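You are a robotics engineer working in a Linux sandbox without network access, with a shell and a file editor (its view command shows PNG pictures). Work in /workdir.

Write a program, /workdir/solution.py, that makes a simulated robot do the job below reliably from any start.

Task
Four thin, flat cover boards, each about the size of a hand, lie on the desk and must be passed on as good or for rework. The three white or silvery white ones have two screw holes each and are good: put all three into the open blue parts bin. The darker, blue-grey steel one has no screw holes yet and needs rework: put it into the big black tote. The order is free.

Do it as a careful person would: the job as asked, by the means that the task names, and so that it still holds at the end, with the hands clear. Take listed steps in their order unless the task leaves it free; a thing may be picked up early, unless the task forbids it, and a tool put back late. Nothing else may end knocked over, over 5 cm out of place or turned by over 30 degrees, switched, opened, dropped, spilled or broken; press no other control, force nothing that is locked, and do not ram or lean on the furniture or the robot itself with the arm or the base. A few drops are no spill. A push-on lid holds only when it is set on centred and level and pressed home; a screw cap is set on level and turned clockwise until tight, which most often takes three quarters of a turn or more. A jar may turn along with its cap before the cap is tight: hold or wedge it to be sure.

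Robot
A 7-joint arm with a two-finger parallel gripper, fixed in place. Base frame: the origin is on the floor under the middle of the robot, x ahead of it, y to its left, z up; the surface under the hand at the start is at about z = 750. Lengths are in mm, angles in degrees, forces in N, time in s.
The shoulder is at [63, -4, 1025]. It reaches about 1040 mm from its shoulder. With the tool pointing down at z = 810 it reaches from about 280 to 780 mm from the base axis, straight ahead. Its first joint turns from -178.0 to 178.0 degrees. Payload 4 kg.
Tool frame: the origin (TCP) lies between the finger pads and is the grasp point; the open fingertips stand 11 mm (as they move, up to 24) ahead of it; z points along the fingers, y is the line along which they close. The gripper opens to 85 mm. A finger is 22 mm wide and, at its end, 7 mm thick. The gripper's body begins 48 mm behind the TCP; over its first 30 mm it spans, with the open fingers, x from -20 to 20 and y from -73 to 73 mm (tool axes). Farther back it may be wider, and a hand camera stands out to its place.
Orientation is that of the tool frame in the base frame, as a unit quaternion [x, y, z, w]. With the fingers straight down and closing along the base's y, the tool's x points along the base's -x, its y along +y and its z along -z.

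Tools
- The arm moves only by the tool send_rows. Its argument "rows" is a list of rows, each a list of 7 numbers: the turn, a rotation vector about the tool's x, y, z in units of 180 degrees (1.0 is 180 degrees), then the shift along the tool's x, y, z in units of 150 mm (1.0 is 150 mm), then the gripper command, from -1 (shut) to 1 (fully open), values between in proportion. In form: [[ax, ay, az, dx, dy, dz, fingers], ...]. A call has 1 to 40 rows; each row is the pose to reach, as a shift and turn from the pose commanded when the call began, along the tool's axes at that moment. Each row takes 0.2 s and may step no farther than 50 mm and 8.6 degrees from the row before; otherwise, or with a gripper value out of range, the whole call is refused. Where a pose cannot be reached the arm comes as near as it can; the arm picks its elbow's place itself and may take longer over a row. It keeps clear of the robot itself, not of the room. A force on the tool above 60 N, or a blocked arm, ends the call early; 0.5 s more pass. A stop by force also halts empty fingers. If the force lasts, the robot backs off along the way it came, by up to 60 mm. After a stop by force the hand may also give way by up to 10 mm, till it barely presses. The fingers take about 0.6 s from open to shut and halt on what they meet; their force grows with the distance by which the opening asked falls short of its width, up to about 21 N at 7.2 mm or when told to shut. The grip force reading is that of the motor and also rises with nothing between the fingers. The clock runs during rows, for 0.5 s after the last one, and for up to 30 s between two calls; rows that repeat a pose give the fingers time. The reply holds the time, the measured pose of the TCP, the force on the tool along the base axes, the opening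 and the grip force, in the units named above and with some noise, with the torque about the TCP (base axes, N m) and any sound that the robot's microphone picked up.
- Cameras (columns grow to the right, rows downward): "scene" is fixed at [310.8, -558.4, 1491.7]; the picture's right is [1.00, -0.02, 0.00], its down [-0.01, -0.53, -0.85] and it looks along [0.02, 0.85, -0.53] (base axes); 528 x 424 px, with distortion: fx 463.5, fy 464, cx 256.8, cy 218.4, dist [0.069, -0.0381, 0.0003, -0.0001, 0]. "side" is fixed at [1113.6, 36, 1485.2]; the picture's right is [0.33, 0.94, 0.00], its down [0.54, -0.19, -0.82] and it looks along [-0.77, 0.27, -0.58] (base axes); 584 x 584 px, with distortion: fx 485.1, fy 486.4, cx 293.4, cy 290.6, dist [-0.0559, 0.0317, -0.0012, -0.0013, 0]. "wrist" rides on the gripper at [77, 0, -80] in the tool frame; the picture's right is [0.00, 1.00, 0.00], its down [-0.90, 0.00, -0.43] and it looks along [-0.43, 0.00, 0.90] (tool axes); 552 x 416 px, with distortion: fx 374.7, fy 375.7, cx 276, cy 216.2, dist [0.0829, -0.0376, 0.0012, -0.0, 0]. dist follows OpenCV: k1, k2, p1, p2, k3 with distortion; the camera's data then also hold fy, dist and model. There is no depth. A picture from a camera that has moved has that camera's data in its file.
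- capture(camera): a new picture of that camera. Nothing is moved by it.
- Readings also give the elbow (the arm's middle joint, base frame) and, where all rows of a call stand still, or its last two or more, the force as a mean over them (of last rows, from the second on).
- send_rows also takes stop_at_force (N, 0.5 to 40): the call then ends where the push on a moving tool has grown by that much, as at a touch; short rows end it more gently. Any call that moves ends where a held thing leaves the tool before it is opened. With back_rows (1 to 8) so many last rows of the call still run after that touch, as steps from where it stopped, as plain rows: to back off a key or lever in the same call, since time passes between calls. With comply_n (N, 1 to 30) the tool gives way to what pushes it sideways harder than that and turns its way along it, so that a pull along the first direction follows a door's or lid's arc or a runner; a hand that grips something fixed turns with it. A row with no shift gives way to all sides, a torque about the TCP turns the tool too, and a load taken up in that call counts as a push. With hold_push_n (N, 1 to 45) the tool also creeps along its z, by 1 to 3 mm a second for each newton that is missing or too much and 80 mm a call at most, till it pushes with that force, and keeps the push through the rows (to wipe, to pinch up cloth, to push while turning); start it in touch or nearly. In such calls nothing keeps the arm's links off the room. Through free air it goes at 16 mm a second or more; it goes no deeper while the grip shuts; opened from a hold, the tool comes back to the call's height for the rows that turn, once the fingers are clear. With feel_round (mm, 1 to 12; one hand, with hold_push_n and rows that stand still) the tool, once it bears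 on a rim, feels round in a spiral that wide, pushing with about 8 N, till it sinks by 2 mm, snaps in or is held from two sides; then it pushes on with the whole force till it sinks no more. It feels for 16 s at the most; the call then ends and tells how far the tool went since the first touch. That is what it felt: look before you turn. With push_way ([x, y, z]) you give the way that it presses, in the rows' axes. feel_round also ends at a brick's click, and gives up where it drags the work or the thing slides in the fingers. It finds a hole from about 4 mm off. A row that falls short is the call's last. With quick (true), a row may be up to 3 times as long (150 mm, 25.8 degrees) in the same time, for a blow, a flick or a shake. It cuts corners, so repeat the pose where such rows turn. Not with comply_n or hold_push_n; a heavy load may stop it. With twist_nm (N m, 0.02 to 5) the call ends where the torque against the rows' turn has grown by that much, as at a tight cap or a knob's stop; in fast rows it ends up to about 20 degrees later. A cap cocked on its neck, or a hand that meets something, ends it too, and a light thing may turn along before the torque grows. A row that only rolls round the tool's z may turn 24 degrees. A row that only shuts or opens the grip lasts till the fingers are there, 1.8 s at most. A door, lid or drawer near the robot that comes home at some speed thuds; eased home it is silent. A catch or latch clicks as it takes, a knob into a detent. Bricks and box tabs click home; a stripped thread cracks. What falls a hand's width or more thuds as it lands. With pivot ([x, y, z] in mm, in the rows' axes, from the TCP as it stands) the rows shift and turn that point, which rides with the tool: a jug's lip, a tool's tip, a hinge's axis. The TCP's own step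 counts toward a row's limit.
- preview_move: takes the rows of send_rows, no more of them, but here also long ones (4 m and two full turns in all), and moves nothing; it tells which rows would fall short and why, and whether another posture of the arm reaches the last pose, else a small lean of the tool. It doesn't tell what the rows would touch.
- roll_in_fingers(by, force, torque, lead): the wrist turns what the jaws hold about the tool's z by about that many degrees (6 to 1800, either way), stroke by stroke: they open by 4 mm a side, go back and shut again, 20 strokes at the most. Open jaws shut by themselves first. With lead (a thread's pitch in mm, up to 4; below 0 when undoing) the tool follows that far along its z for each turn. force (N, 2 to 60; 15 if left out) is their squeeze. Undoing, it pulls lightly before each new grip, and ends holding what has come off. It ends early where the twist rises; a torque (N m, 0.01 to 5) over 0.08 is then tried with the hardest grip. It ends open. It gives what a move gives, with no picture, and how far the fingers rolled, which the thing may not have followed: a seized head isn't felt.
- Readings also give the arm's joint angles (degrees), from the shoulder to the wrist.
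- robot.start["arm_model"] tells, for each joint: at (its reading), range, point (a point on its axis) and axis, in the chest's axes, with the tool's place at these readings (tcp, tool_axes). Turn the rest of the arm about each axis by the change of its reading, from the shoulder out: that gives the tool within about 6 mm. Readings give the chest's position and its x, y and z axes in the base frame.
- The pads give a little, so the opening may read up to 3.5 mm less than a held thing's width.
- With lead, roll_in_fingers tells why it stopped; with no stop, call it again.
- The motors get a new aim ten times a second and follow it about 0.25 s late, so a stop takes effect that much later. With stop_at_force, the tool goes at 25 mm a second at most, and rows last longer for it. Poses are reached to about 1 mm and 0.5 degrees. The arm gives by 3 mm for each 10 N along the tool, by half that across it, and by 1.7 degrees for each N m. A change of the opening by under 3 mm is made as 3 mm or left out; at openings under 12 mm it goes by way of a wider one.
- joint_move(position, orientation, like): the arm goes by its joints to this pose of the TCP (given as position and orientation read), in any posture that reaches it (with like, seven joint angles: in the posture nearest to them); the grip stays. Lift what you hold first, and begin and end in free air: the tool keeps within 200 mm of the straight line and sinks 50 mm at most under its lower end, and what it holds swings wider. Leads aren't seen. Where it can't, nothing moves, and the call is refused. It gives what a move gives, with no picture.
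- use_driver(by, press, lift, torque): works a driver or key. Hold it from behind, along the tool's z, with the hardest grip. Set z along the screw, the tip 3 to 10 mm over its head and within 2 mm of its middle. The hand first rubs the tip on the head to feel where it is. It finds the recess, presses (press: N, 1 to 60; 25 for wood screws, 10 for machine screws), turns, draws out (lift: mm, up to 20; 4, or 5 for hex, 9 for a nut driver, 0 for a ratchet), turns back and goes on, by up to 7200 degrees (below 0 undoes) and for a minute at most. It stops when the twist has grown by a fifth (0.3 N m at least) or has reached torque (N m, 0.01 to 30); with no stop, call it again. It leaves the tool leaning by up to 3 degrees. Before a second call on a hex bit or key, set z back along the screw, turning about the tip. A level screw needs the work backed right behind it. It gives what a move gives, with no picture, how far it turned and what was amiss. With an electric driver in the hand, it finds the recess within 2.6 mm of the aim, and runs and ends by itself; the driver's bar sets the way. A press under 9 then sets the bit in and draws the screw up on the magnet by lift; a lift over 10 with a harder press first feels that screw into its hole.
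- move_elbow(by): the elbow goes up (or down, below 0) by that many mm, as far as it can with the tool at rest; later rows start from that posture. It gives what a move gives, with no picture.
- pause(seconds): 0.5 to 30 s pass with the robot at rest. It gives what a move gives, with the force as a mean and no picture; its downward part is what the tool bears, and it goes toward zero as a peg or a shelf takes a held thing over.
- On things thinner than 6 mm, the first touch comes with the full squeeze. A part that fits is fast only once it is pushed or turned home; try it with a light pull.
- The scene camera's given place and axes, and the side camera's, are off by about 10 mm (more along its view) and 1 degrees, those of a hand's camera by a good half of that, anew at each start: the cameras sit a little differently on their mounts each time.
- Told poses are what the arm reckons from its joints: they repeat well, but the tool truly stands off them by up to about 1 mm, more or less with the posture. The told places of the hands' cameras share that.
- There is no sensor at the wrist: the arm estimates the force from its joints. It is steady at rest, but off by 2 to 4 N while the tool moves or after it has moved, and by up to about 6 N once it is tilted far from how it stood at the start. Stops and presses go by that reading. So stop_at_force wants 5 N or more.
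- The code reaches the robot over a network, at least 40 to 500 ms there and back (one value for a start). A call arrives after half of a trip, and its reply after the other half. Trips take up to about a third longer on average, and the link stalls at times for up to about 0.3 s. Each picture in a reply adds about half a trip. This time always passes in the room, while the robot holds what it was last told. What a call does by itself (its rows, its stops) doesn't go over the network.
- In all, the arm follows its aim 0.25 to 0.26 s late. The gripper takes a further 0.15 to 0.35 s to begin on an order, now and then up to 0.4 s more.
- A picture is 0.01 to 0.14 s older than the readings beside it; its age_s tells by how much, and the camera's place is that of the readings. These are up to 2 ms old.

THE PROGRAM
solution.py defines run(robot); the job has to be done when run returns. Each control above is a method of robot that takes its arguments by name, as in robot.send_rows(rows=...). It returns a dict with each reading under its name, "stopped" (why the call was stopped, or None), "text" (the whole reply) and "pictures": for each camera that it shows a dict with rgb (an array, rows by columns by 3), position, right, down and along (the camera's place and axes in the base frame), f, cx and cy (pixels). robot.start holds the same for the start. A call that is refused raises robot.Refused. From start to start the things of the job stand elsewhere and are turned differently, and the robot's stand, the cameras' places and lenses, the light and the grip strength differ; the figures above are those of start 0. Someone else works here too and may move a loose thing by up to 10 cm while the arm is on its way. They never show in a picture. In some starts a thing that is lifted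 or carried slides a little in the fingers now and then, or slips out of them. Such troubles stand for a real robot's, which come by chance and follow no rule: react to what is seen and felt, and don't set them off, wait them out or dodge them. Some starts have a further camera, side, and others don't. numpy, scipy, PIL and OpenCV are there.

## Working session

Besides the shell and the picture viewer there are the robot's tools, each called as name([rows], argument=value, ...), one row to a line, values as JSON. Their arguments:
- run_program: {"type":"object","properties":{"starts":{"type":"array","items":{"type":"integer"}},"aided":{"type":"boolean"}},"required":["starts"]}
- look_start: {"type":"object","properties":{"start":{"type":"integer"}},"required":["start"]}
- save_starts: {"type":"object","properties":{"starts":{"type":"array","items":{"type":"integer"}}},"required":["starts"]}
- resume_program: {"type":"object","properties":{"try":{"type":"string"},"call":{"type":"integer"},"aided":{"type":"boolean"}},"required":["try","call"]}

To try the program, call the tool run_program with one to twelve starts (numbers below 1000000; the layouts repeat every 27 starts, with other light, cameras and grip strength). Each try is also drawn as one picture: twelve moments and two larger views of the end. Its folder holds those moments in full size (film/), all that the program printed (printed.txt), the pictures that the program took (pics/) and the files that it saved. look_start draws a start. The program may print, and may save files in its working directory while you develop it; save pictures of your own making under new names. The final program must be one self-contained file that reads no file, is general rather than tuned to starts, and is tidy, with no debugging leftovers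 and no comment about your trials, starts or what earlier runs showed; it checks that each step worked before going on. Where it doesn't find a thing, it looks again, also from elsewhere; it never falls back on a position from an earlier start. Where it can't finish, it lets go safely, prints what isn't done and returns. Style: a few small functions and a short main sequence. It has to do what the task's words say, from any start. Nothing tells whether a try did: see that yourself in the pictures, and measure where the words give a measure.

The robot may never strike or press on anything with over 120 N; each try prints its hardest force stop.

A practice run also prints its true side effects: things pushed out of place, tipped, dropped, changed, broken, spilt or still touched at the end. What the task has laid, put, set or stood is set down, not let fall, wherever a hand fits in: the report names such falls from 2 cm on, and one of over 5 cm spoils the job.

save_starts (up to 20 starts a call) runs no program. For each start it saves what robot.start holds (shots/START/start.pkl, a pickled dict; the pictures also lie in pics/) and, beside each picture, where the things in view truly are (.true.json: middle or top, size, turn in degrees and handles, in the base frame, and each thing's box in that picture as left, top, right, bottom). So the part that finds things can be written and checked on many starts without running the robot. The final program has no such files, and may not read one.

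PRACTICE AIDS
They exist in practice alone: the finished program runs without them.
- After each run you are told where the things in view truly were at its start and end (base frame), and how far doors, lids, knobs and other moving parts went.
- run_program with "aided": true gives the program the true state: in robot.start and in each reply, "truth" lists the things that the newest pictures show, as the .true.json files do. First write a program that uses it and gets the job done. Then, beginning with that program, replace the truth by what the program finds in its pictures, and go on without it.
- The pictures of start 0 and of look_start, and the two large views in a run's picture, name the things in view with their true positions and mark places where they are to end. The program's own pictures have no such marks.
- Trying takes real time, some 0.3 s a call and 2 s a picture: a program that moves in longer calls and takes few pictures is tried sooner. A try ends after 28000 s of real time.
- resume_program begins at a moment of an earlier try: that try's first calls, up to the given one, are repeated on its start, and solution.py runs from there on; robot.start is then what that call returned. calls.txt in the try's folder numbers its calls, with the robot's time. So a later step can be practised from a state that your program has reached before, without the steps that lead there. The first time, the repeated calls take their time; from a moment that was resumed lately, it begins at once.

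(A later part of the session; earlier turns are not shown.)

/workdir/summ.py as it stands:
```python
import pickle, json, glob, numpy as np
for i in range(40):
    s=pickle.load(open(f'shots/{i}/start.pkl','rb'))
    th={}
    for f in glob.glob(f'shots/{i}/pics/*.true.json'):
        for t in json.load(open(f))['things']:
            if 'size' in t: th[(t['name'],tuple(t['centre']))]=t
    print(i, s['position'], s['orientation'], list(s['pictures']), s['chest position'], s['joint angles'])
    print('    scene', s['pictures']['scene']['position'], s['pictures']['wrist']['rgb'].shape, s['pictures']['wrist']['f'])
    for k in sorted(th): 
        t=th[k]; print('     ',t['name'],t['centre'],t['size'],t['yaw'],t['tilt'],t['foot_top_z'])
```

```bash
cd /workdir; python3 summ.py | grep -v sleeve | sed -n '/^16 /,/^30 /p'; mkdir -p v; cat > mont.py <<'E'
import cv2, numpy as np, sys, pickle
def montage(ims, cols, w=None):
    h=max(i.shape[0] for i in ims); w=max(i.shape[1] for i in ims)
    rows=(len(ims)+cols-1)//cols
    M=np.zeros((rows*h,cols*w,3),np.uint8)
    for k,i in enumerate(ims):
        M[k//cols*h:k//cols*h+i.shape[0],k%cols*w:k%cols*w+i.shape[1]]=i
    return M
if __name__=='__main__':
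  for cam in ['scene','wrist','side']:
    for b in range(3):
        ims=[]
        for i in range(b*9,b*9+9):
            s=pickle.load(open(f'shots/{i}/start.pkl','rb'))
            im=np.ascontiguousarray(s['pictures'][cam]['rgb'][:,:,::-1]); cv2.putText(im,str(i),(5,25),0,0.9,(0,255,255),2); ims.append(im)
        cv2.imwrite(f'v/{cam}{b}.jpg',montage(ims,3))
E
python3 mont.py
```

```text
16 [211.4, 311.2, 1197.6] [0.0, 1.0, 0.0, 0.0] ['scene', 'wrist', 'side'] [0.0, 0.0, 1024.6] [65.4, 5.1, 1.8, 73.2, -0.1, 101.6, 116.3]
    scene [ 731.2 -657.7 1695.9] (416, 552, 3) 374.7
      black storage tote [39.0, 739.0, 835.0] [336.0, 252.0, 170.0] -132.0 0 [750.0, 920.0]
      blank cover plate [278.0, 433.0, 752.0] [70.0, 114.0, 5.0] 139.0 0 [750.0, 755.0]
      blank cover plate [405.0, 272.0, 752.0] [70.0, 114.0, 5.0] -171.0 0 [750.0, 755.0]
      blank cover plate [477.0, 401.0, 752.0] [70.0, 114.0, 5.0] 5.0 0 [750.0, 755.0]
      cover plates bin [689.0, 265.0, 795.0] [190.0, 250.0, 90.0] -135.0 0 [750.0, 840.0]
      steel blank plate [390.0, 528.0, 751.0] [114.0, 70.0, 3.0] -43.0 0 [750.0, 753.0]
17 [455.5, 66.2, 1109.9] [0.001, 1.0, 0.0, 0.0] ['scene', 'wrist', 'side'] [0.0, -0.0, 1024.7] [-36.5, 26.1, -73.4, 79.7, 25.0, 92.1, 145.8]
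    scene [ 714.9 -198.5 1671.4] (416, 552, 3) 374.7
      black storage tote [74.0, 774.0, 835.0] [336.0, 252.0, 170.0] -132.0 0 [750.0, 920.0]
      blank cover plate [304.0, 406.0, 752.0] [70.0, 114.0, 5.0] -134.0 0 [750.0, 755.0]
      blank cover plate [494.0, 432.0, 752.0] [70.0, 114.0, 5.0] -46.0 0 [750.0, 755.0]
      blank cover plate [510.0, 257.0, 752.0] [70.0, 114.0, 5.0] 177.0 0 [750.0, 755.0]
      cover plates bin [725.0, 301.0, 795.0] [190.0, 250.0, 90.0] -135.0 0 [750.0, 840.0]
      drill battery pack [618.0, 168.0, 772.0] [74.0, 107.0, 45.0] -130.0 180 [750.0, 795.0]
      purple cordless drill [620.0, 166.0, 883.0] [66.0, 135.0, 175.0] -130.0 180 [795.0, 970.0]
      steel blank plate [422.0, 525.0, 751.0] [114.0, 70.0, 3.0] -172.0 0 [750.0, 753.0]
18 [367.2, 81.2, 1136.1] [0.0, 1.0, 0.0, 0.0] ['scene', 'wrist', 'side'] [-0.2, -0.2, 1024.9] [118.8, -24.6, 72.9, 91.1, 23.6, 96.1, 135.2]
    scene [ 767.  -238.4 1642.5] (416, 552, 3) 374.7
      black storage tote [71.0, 778.0, 835.0] [336.0, 252.0, 170.0] -136.0 0 [750.0, 920.0]
      blank cover plate [287.0, 380.0, 752.0] [70.0, 114.0, 5.0] -177.0 0 [750.0, 755.0]
      blank cover plate [395.0, 233.0, 752.0] [70.0, 114.0, 5.0] -138.0 0 [750.0, 755.0]
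      blank cover plate [503.0, 439.0, 752.0] [70.0, 114.0, 5.0] -142.0 0 [750.0, 755.0]
      cover plates bin [689.0, 265.0, 795.0] [190.0, 250.0, 90.0] -135.0 0 [750.0, 840.0]
      drill battery pack [582.0, 132.0, 772.0] [74.0, 107.0, 45.0] -130.0 180 [750.0, 795.0]
      purple cordless drill [585.0, 130.0, 883.0] [66.0, 135.0, 175.0] -130.0 180 [795.0, 970.0]
      steel blank plate [428.0, 542.0, 751.0] [114.0, 70.0, 3.0] 56.0 0 [750.0, 753.0]
19 [49.1, 373.2, 1110.1] [0.0, 1.0, 0.0, 0.0] ['scene', 'wrist', 'side'] [-0.1, -0.1, 1024.6] [91.5, 8.1, 0.1, 85.8, 0.0, 86.0, 88.6]
    scene [ 173.9 1053.7 1790.1] (416, 552, 3) 374.7
      black storage tote [39.0, 739.0, 835.0] [336.0, 252.0, 170.0] -132.0 0 [750.0, 920.0]
      blank cover plate [343.0, 436.0, 752.0] [70.0, 114.0, 5.0] -164.0 0 [750.0, 755.0]
      blank cover plate [411.0, 226.0, 752.0] [70.0, 114.0, 5.0] 57.0 0 [750.0, 755.0]
      blank cover plate [551.0, 412.0, 752.0] [70.0, 114.0, 5.0] 28.0 0 [750.0, 755.0]
      cover plates bin [689.0, 265.0, 795.0] [190.0, 250.0, 90.0] -135.0 0 [750.0, 840.0]
      steel blank plate [417.0, 530.0, 751.0] [114.0, 70.0, 3.0] -45.0 0 [750.0, 753.0]
20 [369.3, 238.1, 1150.9] [-0.001, 1.0, 0.001, 0.001] ['scene', 'wrist', 'side'] [-0.1, -0.0, 1024.7] [37.2, 10.4, -0.2, 75.6, 0.0, 93.8, 142.8]
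    scene [-448.7  459.7 1725.6] (416, 552, 3) 374.7
      black storage tote [39.0, 668.0, 835.0] [336.0, 252.0, 170.0] -132.0 0 [750.0, 920.0]
      blank cover plate [278.0, 261.0, 752.0] [70.0, 114.0, 5.0] 50.0 0 [750.0, 755.0]
      blank cover plate [426.0, 264.0, 752.0] [70.0, 114.0, 5.0] 38.0 0 [750.0, 755.0]
      blank cover plate [504.0, 385.0, 752.0] [70.0, 114.0, 5.0] -40.0 0 [750.0, 755.0]
      camera monitor [698.0, 423.0, 1000.0] [724.0, 155.0, 500.0] -45.0 0 [750.0, 1250.0]
      cover plates bin [689.0, 195.0, 795.0] [190.0, 250.0, 90.0] -135.0 0 [750.0, 840.0]
      purple cordless drill [585.0, 60.0, 883.0] [66.0, 135.0, 175.0] -130.0 180 [795.0, 970.0]
      steel blank plate [358.0, 428.0, 751.0] [114.0, 70.0, 3.0] 78.0 0 [750.0, 753.0]
21 [213.4, 309.7, 1143.0] [0.0, 1.0, 0.0, 0.0] ['scene', 'wrist', 'side'] [-0.1, -0.1, 1024.9] [63.0, 4.3, -0.5, 84.2, 0.0, 91.5, 116.6]
    scene [ 961.6   27.  1679.1] (416, 552, 3) 374.7
      black storage tote [39.0, 668.0, 835.0] [336.0, 252.0, 170.0] -132.0 0 [750.0, 920.0]
      blank cover plate [287.0, 289.0, 752.0] [70.0, 114.0, 5.0] -63.0 0 [750.0, 755.0]
      blank cover plate [490.0, 138.0, 752.0] [70.0, 114.0, 5.0] -56.0 0 [750.0, 755.0]
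      blank cover plate [530.0, 368.0, 752.0] [70.0, 114.0, 5.0] -141.0 0 [750.0, 755.0]
      cover plates bin [689.0, 195.0, 795.0] [190.0, 250.0, 90.0] -135.0 0 [750.0, 840.0]
      steel blank plate [390.0, 436.0, 751.0] [114.0, 70.0, 3.0] 110.0 0 [750.0, 753.0]
22 [372.7, 193.0, 1130.9] [0.0, 1.0, -0.001, 0.001] ['scene', 'wrist', 'side'] [0.1, 0.0, 1024.8] [5.4, 9.2, -31.7, 82.3, 4.9, 89.8, 143.2]
    scene [ 178.6 1108.4 1802.8] (416, 552, 3) 374.7
      black storage tote [39.0, 810.0, 835.0] [336.0, 252.0, 170.0] -132.0 0 [750.0, 920.0]
      blank cover plate [290.0, 447.0, 752.0] [70.0, 114.0, 5.0] -59.0 0 [750.0, 755.0]
      blank cover plate [448.0, 307.0, 752.0] [70.0, 114.0, 5.0] -106.0 0 [750.0, 755.0]
      blank cover plate [522.0, 465.0, 752.0] [70.0, 114.0, 5.0] 62.0 0 [750.0, 755.0]
      cover plates bin [689.0, 336.0, 795.0] [190.0, 250.0, 90.0] -135.0 0 [750.0, 840.0]
      drill battery pack [582.0, 203.0, 772.0] [74.0, 107.0, 45.0] -130.0 180 [750.0, 795.0]
      purple cordless drill [585.0, 201.0, 883.0] [66.0, 135.0, 175.0] -130.0 180 [795.0, 970.0]
      steel blank plate [370.0, 573.0, 751.0] [114.0, 70.0, 3.0] -162.0 0 [750.0, 753.0]
23 [41.5, 416.5, 1109.9] [0.0, 1.0, 0.0, 0.0] ['scene', 'wrist', 'side'] [-0.0, 0.0, 1024.8] [92.8, 14.1, 0.6, 78.3, -0.1, 87.6, 87.8]
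    scene [-242.6  790.2 1834.7] (416, 552, 3) 374.7
      black storage tote [39.0, 810.0, 835.0] [336.0, 252.0, 170.0] -132.0 0 [750.0, 920.0]
      blank cover plate [247.0, 429.0, 752.0] [70.0, 114.0, 5.0] 52.0 0 [750.0, 755.0]
      blank cover plate [353.0, 329.0, 752.0] [70.0, 114.0, 5.0] 62.0 0 [750.0, 755.0]
      blank cover plate [482.0, 431.0, 752.0] [70.0, 114.0, 5.0] 138.0 0 [750.0, 755.0]
      cover plates bin [689.0, 336.0, 795.0] [190.0, 250.0, 90.0] -135.0 0 [750.0, 840.0]
      steel blank plate [388.0, 530.0, 751.0] [114.0, 70.0, 3.0] 58.0 0 [750.0, 753.0]
24 [423.2, 231.5, 1109.8] [0.0, 1.0, 0.0, 0.0] ['scene', 'wrist', 'side'] [0.1, -0.0, 1024.8] [17.6, 17.5, -21.3, 75.1, 6.3, 88.5, 141.8]
    scene [ 542.6 -326.5 1670.1] (416, 552, 3) 374.7
      black storage tote [109.0, 739.0, 835.0] [336.0, 252.0, 170.0] -132.0 0 [750.0, 920.0]
      blank cover plate [342.0, 366.0, 752.0] [70.0, 114.0, 5.0] 133.0 0 [750.0, 755.0]
      blank cover plate [479.0, 236.0, 752.0] [70.0, 114.0, 5.0] -36.0 0 [750.0, 755.0]
      blank cover plate [520.0, 386.0, 752.0] [70.0, 114.0, 5.0] 20.0 0 [750.0, 755.0]
      camera monitor [769.0, 493.0, 1000.0] [724.0, 155.0, 500.0] -45.0 0 [750.0, 1250.0]
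      cover plates bin [760.0, 265.0, 795.0] [190.0, 250.0, 90.0] -135.0 0 [750.0, 840.0]
      drill battery pack [653.0, 132.0, 772.0] [74.0, 107.0, 45.0] -130.0 180 [750.0, 795.0]
      purple cordless drill [655.0, 130.0, 883.0] [66.0, 135.0, 175.0] -130.0 180 [795.0, 970.0]
      steel blank plate [488.0, 530.0, 751.0] [114.0, 70.0, 3.0] -45.0 0 [750.0, 753.0]
25 [428.4, 101.0, 1136.8] [0.0, 1.0, 0.0, 0.0] ['scene', 'wrist', 'side'] [0.1, 0.0, 1024.8] [-32.3, 20.5, -69.9, 78.2, 19.2, 94.2, 145.1]
    scene [ 770.3  -65.6 1752.4] (416, 552, 3) 374.7
      black storage tote [39.0, 739.0, 835.0] [336.0, 252.0, 170.0] -132.0 0 [750.0, 920.0]
      blank cover plate [250.0, 364.0, 752.0] [70.0, 114.0, 5.0] -122.0 0 [750.0, 755.0]
      blank cover plate [414.0, 296.0, 752.0] [70.0, 114.0, 5.0] -14.0 0 [750.0, 755.0]
      blank cover plate [556.0, 417.0, 752.0] [70.0, 114.0, 5.0] -138.0 0 [750.0, 755.0]
      cover plates bin [689.0, 265.0, 795.0] [190.0, 250.0, 90.0] -135.0 0 [750.0, 840.0]
      drill battery pack [582.0, 132.0, 772.0] [74.0, 107.0, 45.0] -130.0 180 [750.0, 795.0]
      purple cordless drill [585.0, 130.0, 883.0] [66.0, 135.0, 175.0] -130.0 180 [795.0, 970.0]
      steel blank plate [371.0, 482.0, 751.0] [114.0, 70.0, 3.0] -99.0 0 [750.0, 753.0]
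26 [25.3, 375.2, 1190.3] [0.0, 1.0, 0.001, 0.0] ['scene', 'wrist', 'side'] [-0.1, -0.0, 1024.8] [86.3, 9.8, -11.3, 69.4, 2.0, 100.9, 82.9]
    scene [ 476.1 -450.7 1548.4] (416, 552, 3) 374.7
      black storage tote [39.0, 668.0, 835.0] [336.0, 252.0, 170.0] -132.0 0 [750.0, 920.0]
      blank cover plate [327.0, 373.0, 752.0] [70.0, 114.0, 5.0] -127.0 0 [750.0, 755.0]
      blank cover plate [429.0, 248.0, 752.0] [70.0, 114.0, 5.0] 101.0 0 [750.0, 755.0]
      blank cover plate [574.0, 359.0, 752.0] [70.0, 114.0, 5.0] -130.0 0 [750.0, 755.0]
      cover plates bin [689.0, 194.0, 795.0] [190.0, 250.0, 90.0] -135.0 0 [750.0, 840.0]
      steel blank plate [417.0, 460.0, 751.0] [114.0, 70.0, 3.0] -45.0 0 [750.0, 753.0]
27 [152.0, 344.3, 1110.6] [0.0, 1.0, 0.0, 0.0] ['scene', 'wrist', 'side'] [-0.2, -0.1, 1024.7] [74.7, 5.8, -0.1, 88.5, 0.0, 85.7, 105.2]
    scene [ 998.8 -413.9 1884.2] (416, 552, 3) 374.7
      black storage tote [39.0, 668.0, 835.0] [336.0, 252.0, 170.0] -132.0 0 [750.0, 920.0]
      blank cover plate [281.0, 260.0, 752.0] [70.0, 114.0, 5.0] 72.0 0 [750.0, 755.0]
      blank cover plate [408.0, 175.0, 752.0] [70.0, 114.0, 5.0] -112.0 0 [750.0, 755.0]
      blank cover plate [506.0, 376.0, 752.0] [70.0, 114.0, 5.0] 166.0 0 [750.0, 755.0]
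      cover plates bin [689.0, 195.0, 795.0] [190.0, 250.0, 90.0] -135.0 0 [750.0, 840.0]
      steel blank plate [381.0, 467.0, 751.0] [114.0, 70.0, 3.0] -134.0 0 [750.0, 753.0]
28 [268.6, 263.8, 1137.9] [0.0, 1.0, 0.0, 0.0] ['scene', 'wrist', 'side'] [0.1, 0.2, 1024.8] [51.2, 3.0, -0.2, 86.6, 0.0, 90.4, 128.5]
    scene [1203.8 -332.5 1668.3] (416, 552, 3) 374.7
      black storage tote [39.0, 739.0, 835.0] [336.0, 252.0, 170.0] -132.0 0 [750.0, 920.0]
      blank cover plate [283.0, 396.0, 752.0] [70.0, 114.0, 5.0] -135.0 0 [750.0, 755.0]
      blank cover plate [363.0, 272.0, 752.0] [70.0, 114.0, 5.0] -107.0 0 [750.0, 755.0]
      blank cover plate [446.0, 410.0, 752.0] [70.0, 114.0, 5.0] -86.0 0 [750.0, 755.0]
      cover plates bin [689.0, 265.0, 795.0] [190.0, 250.0, 90.0] -135.0 0 [750.0, 840.0]
      purple cordless drill [585.0, 130.0, 883.0] [66.0, 135.0, 175.0] -130.0 180 [795.0, 970.0]
      steel blank plate [352.0, 504.0, 751.0] [114.0, 70.0, 3.0] 39.0 0 [750.0, 753.0]
29 [234.1, 294.9, 1110.7] [-0.001, 1.0, 0.001, 0.001] ['scene', 'wrist', 'side'] [0.1, -0.2, 1024.9] [58.7, 3.9, -0.6, 90.6, 0.1, 85.5, 120.8]
    scene [ 853.2  -91.8 1714. ] (416, 552, 3) 374.7
      black storage tote [109.0, 739.0, 835.0] [336.0, 252.0, 170.0] -132.0 0 [750.0, 920.0]
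      blank cover plate [434.0, 399.0, 752.0] [70.0, 114.0, 5.0] -59.0 0 [750.0, 755.0]
      blank cover plate [486.0, 199.0, 752.0] [70.0, 114.0, 5.0] 3.0 0 [750.0, 755.0]
      blank cover plate [602.0, 385.0, 752.0] [70.0, 114.0, 5.0] -51.0 0 [750.0, 755.0]
      cover plates bin [760.0, 265.0, 795.0] [190.0, 250.0, 90.0] -135.0 0 [750.0, 840.0]
      steel blank plate [493.0, 548.0, 751.0] [114.0, 70.0, 3.0] 136.0 0 [750.0, 753.0]
30 [262.8, 269.2, 1110.2] [0.0, 1.0, 0.0, 0.001] ['scene', 'wrist', 'side'] [0.1, -0.1, 1024.7] [51.9, 3.2, -0.9, 91.4, 0.1, 85.4, 127.1]
```

View /workdir/v/scene0.jpg

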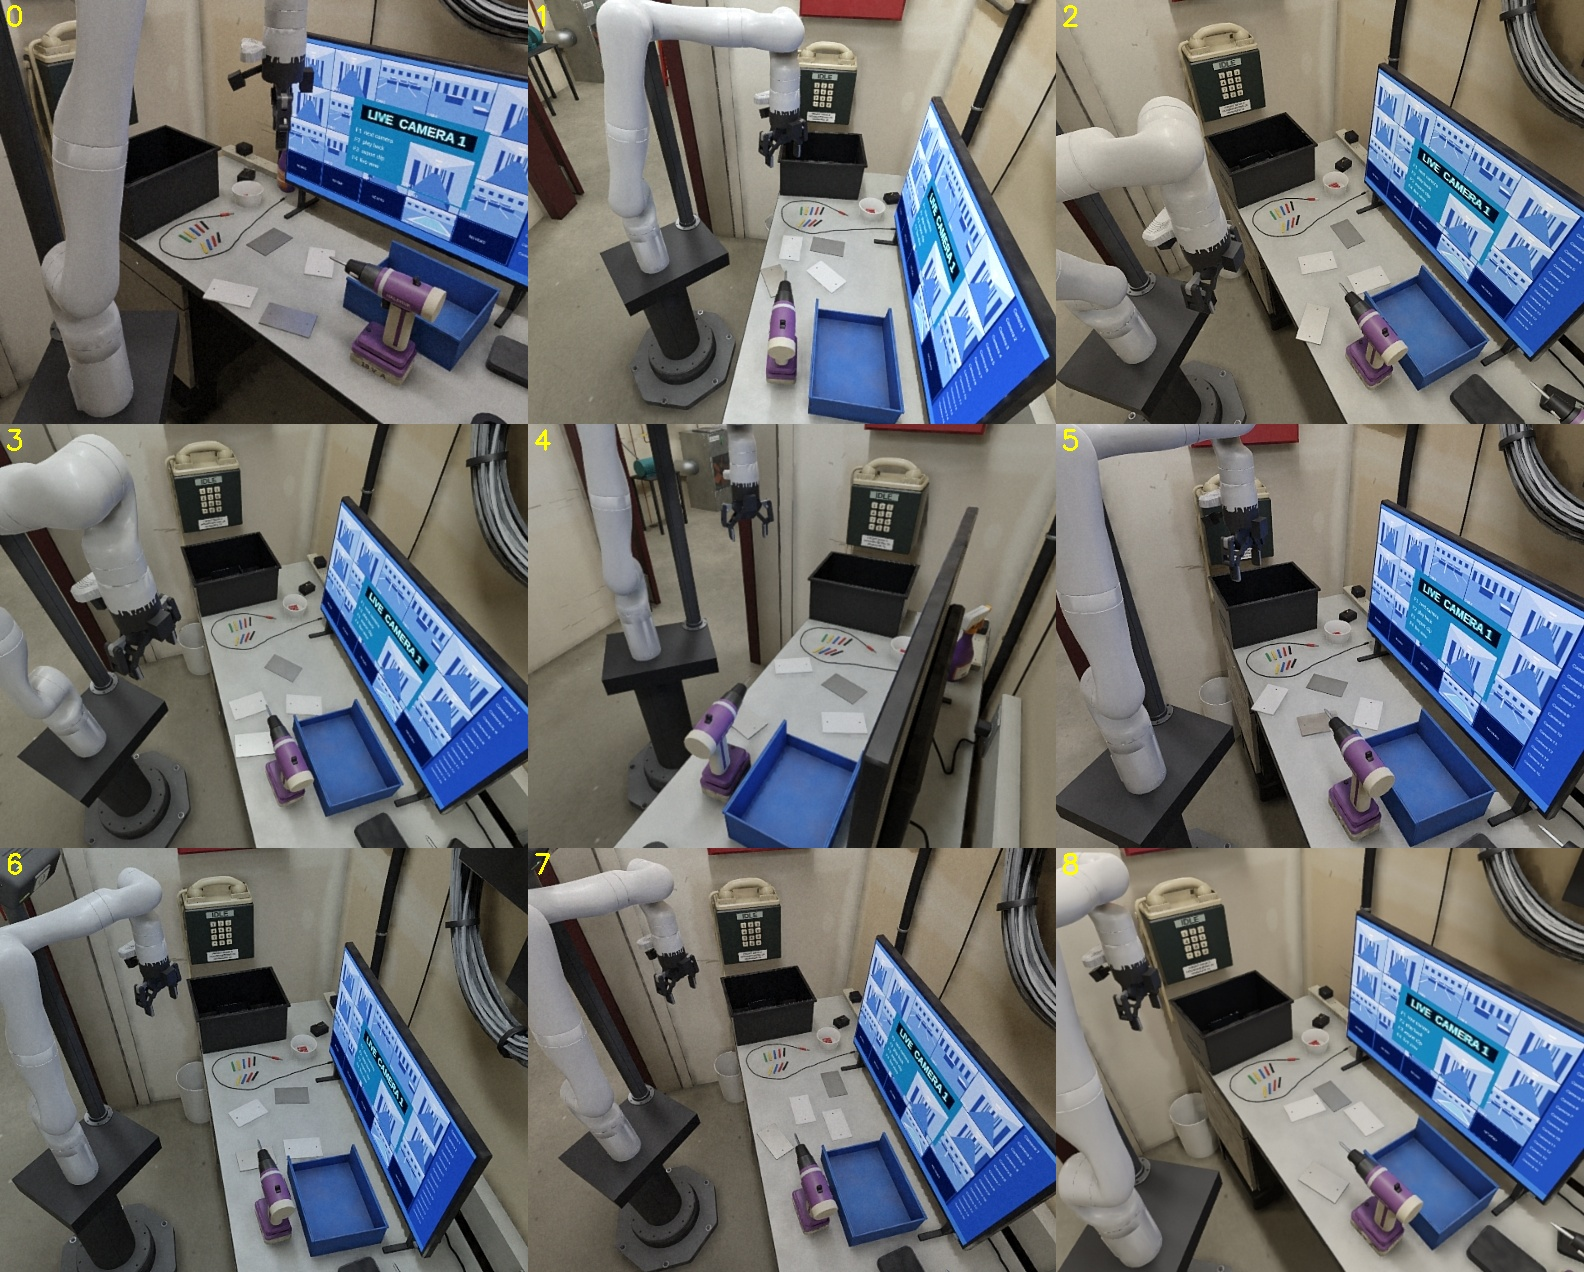

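View /workdir/v/wrist0.jpg

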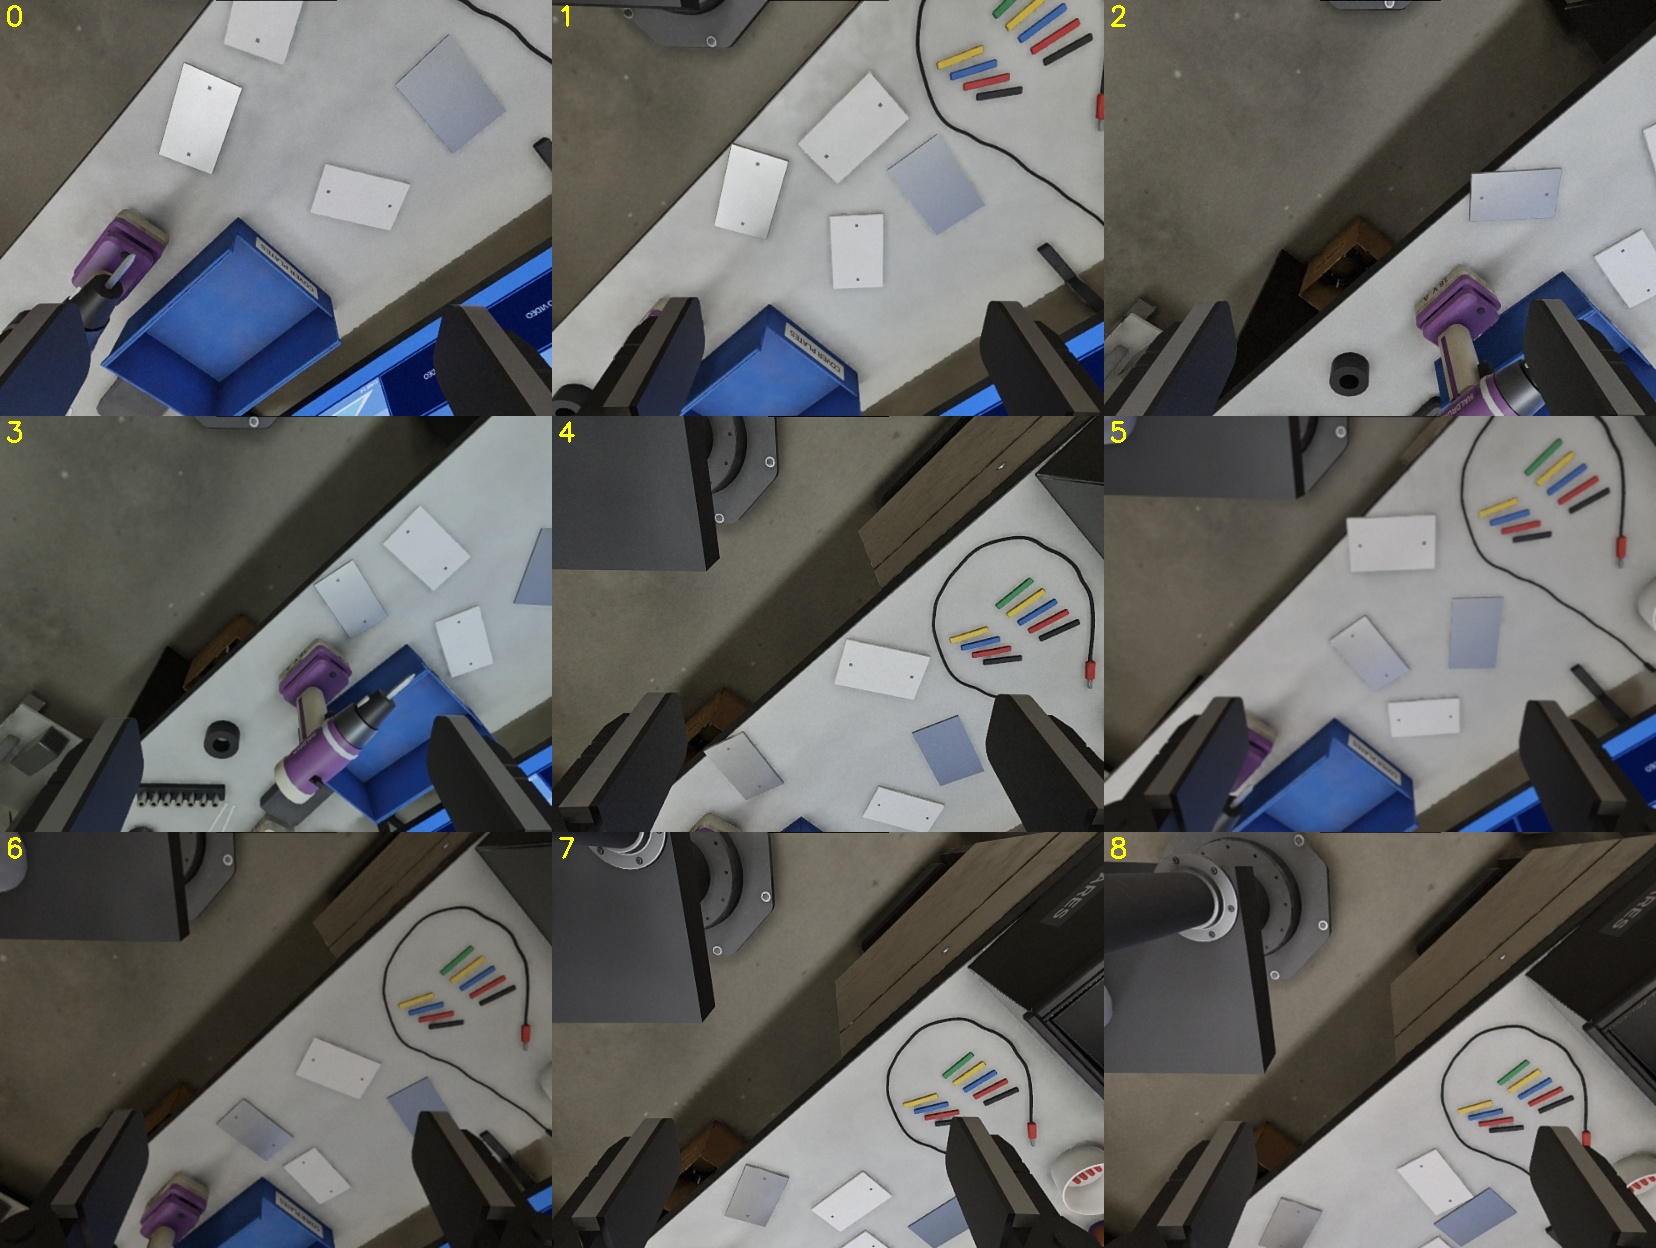

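View /workdir/v/scene1.jpg

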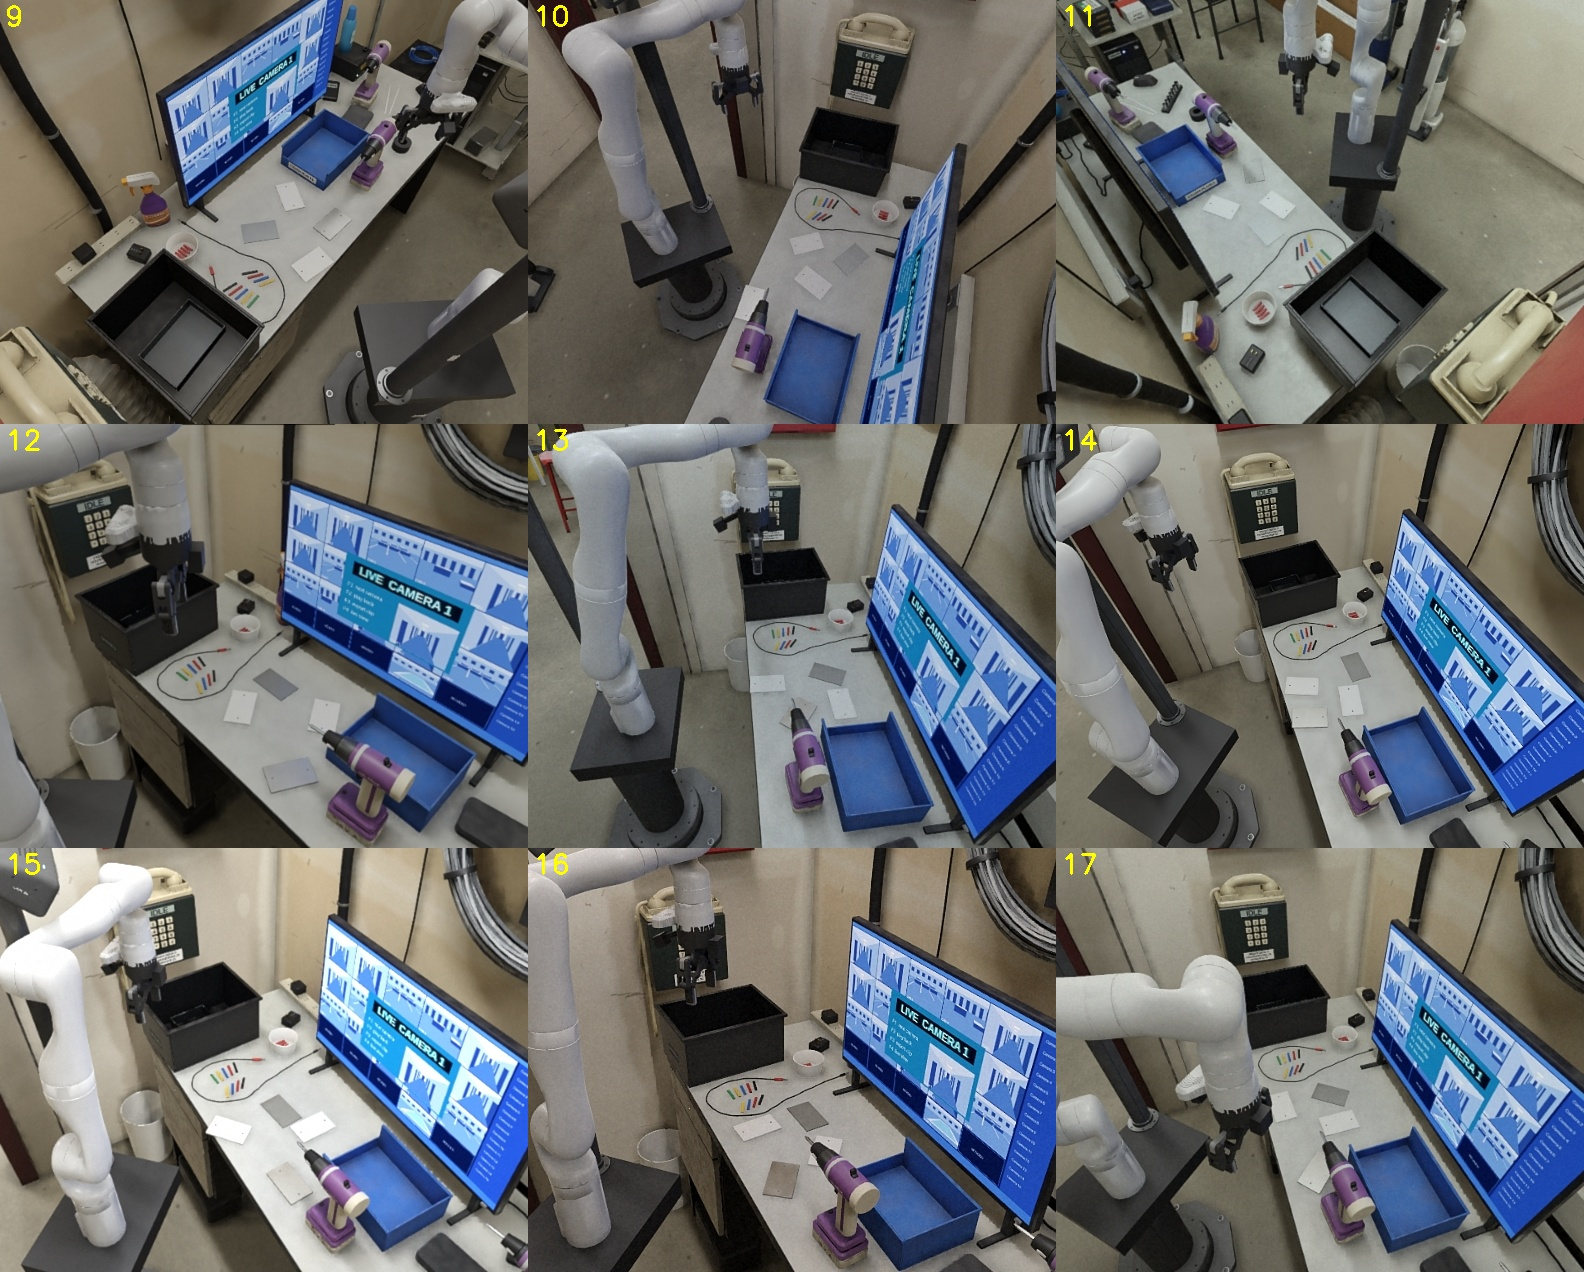

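View /workdir/v/scene2.jpg

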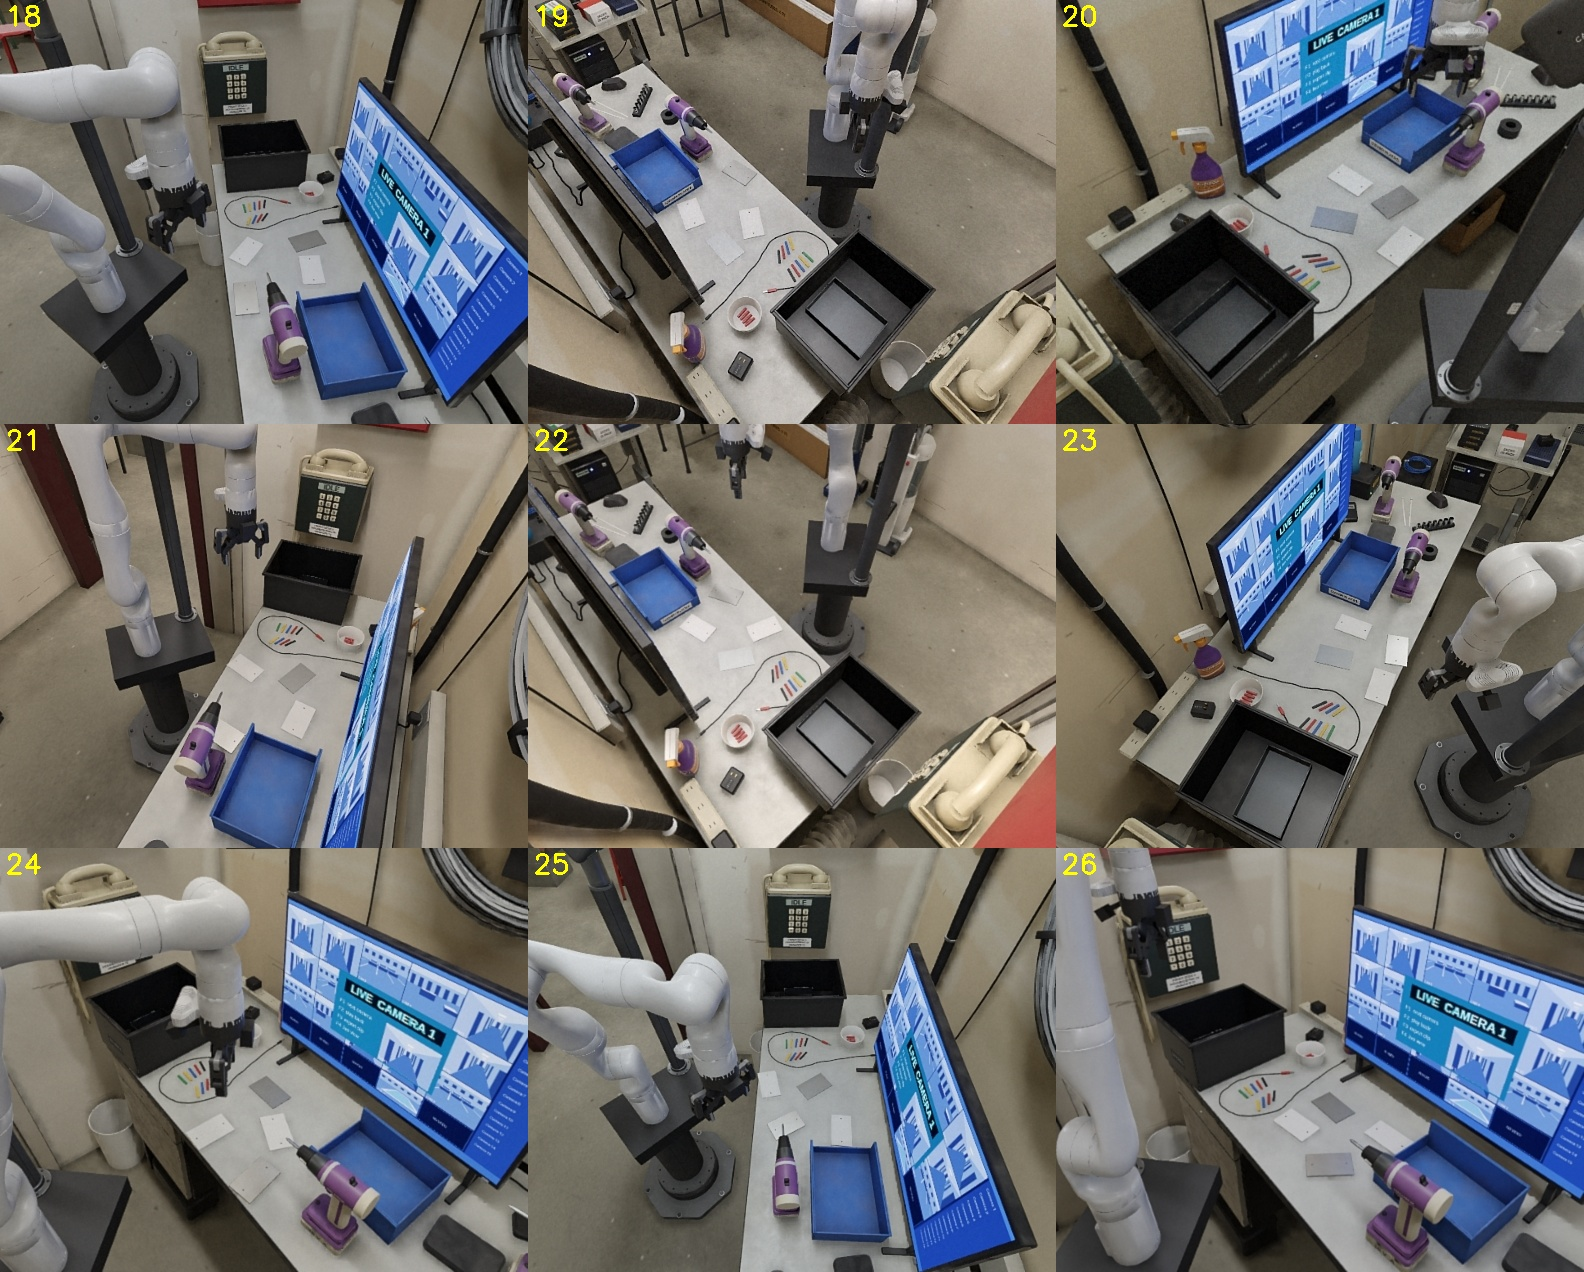

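View /workdir/v/wrist1.jpg

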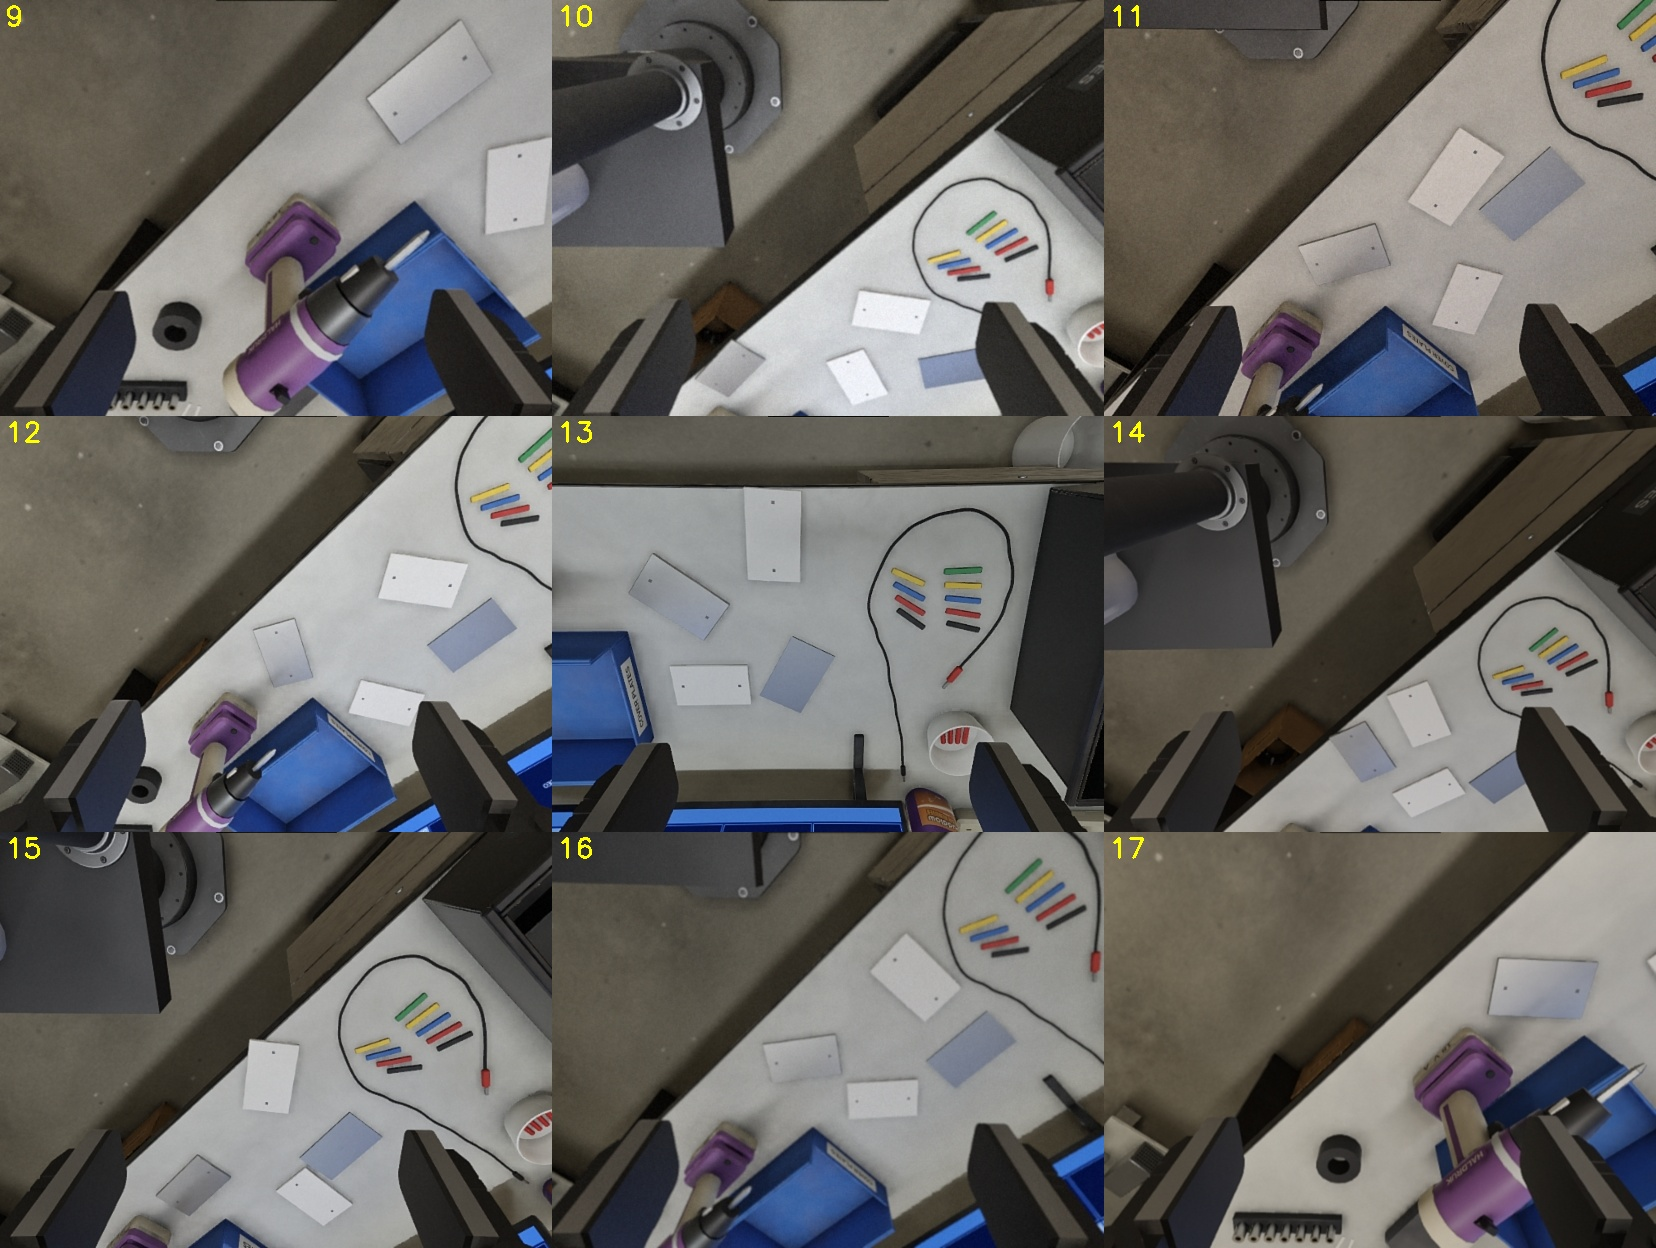

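```bash
cd /workdir; cat > layout.py <<'E'
import pickle, json, glob, numpy as np, cv2
from mont import montage
def things(i):
    th={}
    for f in glob.glob(f'shots/{i}/pics/*.true.json'):
        for t in json.load(open(f))['things']:
            th[(t['name'],tuple(t['centre']))]=t
    return list(th.values())
def rot(a): a=np.radians(a); return np.array([[np.cos(a),-np.sin(a)],[np.sin(a),np.cos(a)]])
if __name__=='__main__':
  ims=[]; names=set()
  for i in range(27):
    T=things(i); b=[t for t in T if t['name']=='cover plates bin'][0]
    R=rot(b['yaw']+180); o=np.array(b['centre'][:2])
    D=lambda p:(np.array(p[:2])-o)@R
    s=f"{i:2d} base {D([60,0]).round()}"
    im=np.full((330,420,3),255,np.uint8)
    P=lambda q:(int(330-q[1]*0.33),int(70-q[0]*0.33))
    for t in T:
        if t['name'] not in names and 'plate' not in t['name']: names.add(t['name']); print('  *',t['name'],D(t['centre']).round(),t['centre'][2],t.get('size'),t.get('yaw',0)-b['yaw']-180)
        if t['name'] in('black storage tote','purple cordless drill') : s+=f" {t['name'][:5]} {D(t['centre']).round()} {(t['yaw']-b['yaw'])%180:.0f}"
        if 'size' in t:
            c=D(t['centre']); r=rot(t['yaw']-b['yaw']-180); q=[P(c+r@(np.array(t['size'][:2])*k/2)) for k in np.array([[1,1],[1,-1],[-1,-1],[-1,1]])]
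            cv2.polylines(im,[np.array(q)],True,(255,0,0) if 'steel' in t['name'] else (0,0,0))
    cv2.circle(im,P(D([60,0])),5,(0,0,255)); cv2.putText(im,str(i),(5,20),0,.6,(0,0,255))
    cv2.line(im,P((-285,900)),P((-285,-300)),(0,128,0)); cv2.line(im,P((-128-8,190)),P((-128-8,-60)),(255,0,255),2)
    ims.append(im); print(s)
  cv2.imwrite('v/lay.png',montage(ims[:16],4)); cv2.imwrite('v/lay2.png',montage(ims[16:],4))
E
python3 layout.py
```

```text
  * black storage tote [-124.  795.] 835.0 [336.0, 252.0, 170.0] -177.0
  * purple cordless drill chuck [-177.   64.] 943.0 None -45.0
  * purple cordless drill direction switch [-167.  -44.] 975.0 None -45.0
  * purple cordless drill trigger [-170.   -4.] 901.0 None -45.0
  * camera monitor [168. 155.] 1000.0 [724.0, 155.0, 500.0] -90.0
  * purple cordless drill [-168.  -21.] 883.0 [66.0, 135.0, 175.0] -175.0
 0 base [-582.  308.] black [-124.  795.] 3 purpl [-168.  -21.] 5
  * heat shrink sleeve [-172.  513.] 752.0 [48.0, 8.0, 4.0] -114.0
  * black test lead [-102.  547.] 752.0 None -45.0
 1 base [-632.  257.] black [-124.  795.] 3
 2 base [-682.  308.] black [-125.  795.] 3 purpl [-170.  -21.] 5
 3 base [-683.  257.] black [-126.  795.] 3 purpl [-170.  -21.] 5
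 4 base [-683.  257.] black [-126.  795.] 3
 5 base [-583.  257.] black [-125.  795.] 3
 6 base [-683.  257.] black [-126.  795.] 3
 7 base [-682.  308.] black [-124.  795.] 3
 8 base [-632.  257.] black [-124.  795.] 3
  * drill battery pack [-170.  -18.] 772.0 [74.0, 107.0, 45.0] -175.0
 9 base [-633.  308.] black [-125.  795.] 3 purpl [-170.  -21.] 5
10 base [-633.  207.] black [-126.  795.] 3
11 base [-632.  257.] black [-124.  795.] 3 purpl [-169.  -22.] 5
12 base [-682.  308.] black [-124.  795.] 3
13 base [-615.  250.] black [-125.  795.] 3
14 base [-682.  207.] black [-124.  795.] 3
15 base [-632.  257.] black [-124.  795.] 3
16 base [-632.  257.] black [-124.  795.] 3
17 base [-683.  257.] black [-126.  795.] 3 purpl [-170.  -21.] 5
18 base [-632.  257.] black [-74. 800.] 179 purpl [-169.  -22.] 5
19 base [-632.  257.] black [-124.  795.] 3
20 base [-583.  307.] black [-125.  794.] 3 purpl [-169.  -22.] 5
21 base [-583.  307.] black [-125.  794.] 3
22 base [-682.  207.] black [-124.  795.] 3 purpl [-169.  -22.] 5
23 base [-682.  207.] black [-124.  795.] 3
24 base [-682.  308.] black [-125.  795.] 3 purpl [-170.  -21.] 5
25 base [-632.  257.] black [-124.  795.] 3 purpl [-169.  -22.] 5
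  * telephone one key [-172.  992.] 1085.0 None -45.0
  * telephone four key [-172.  992.] 1059.0 None -45.0
26 base [-582.  308.] black [-124.  795.] 3
```

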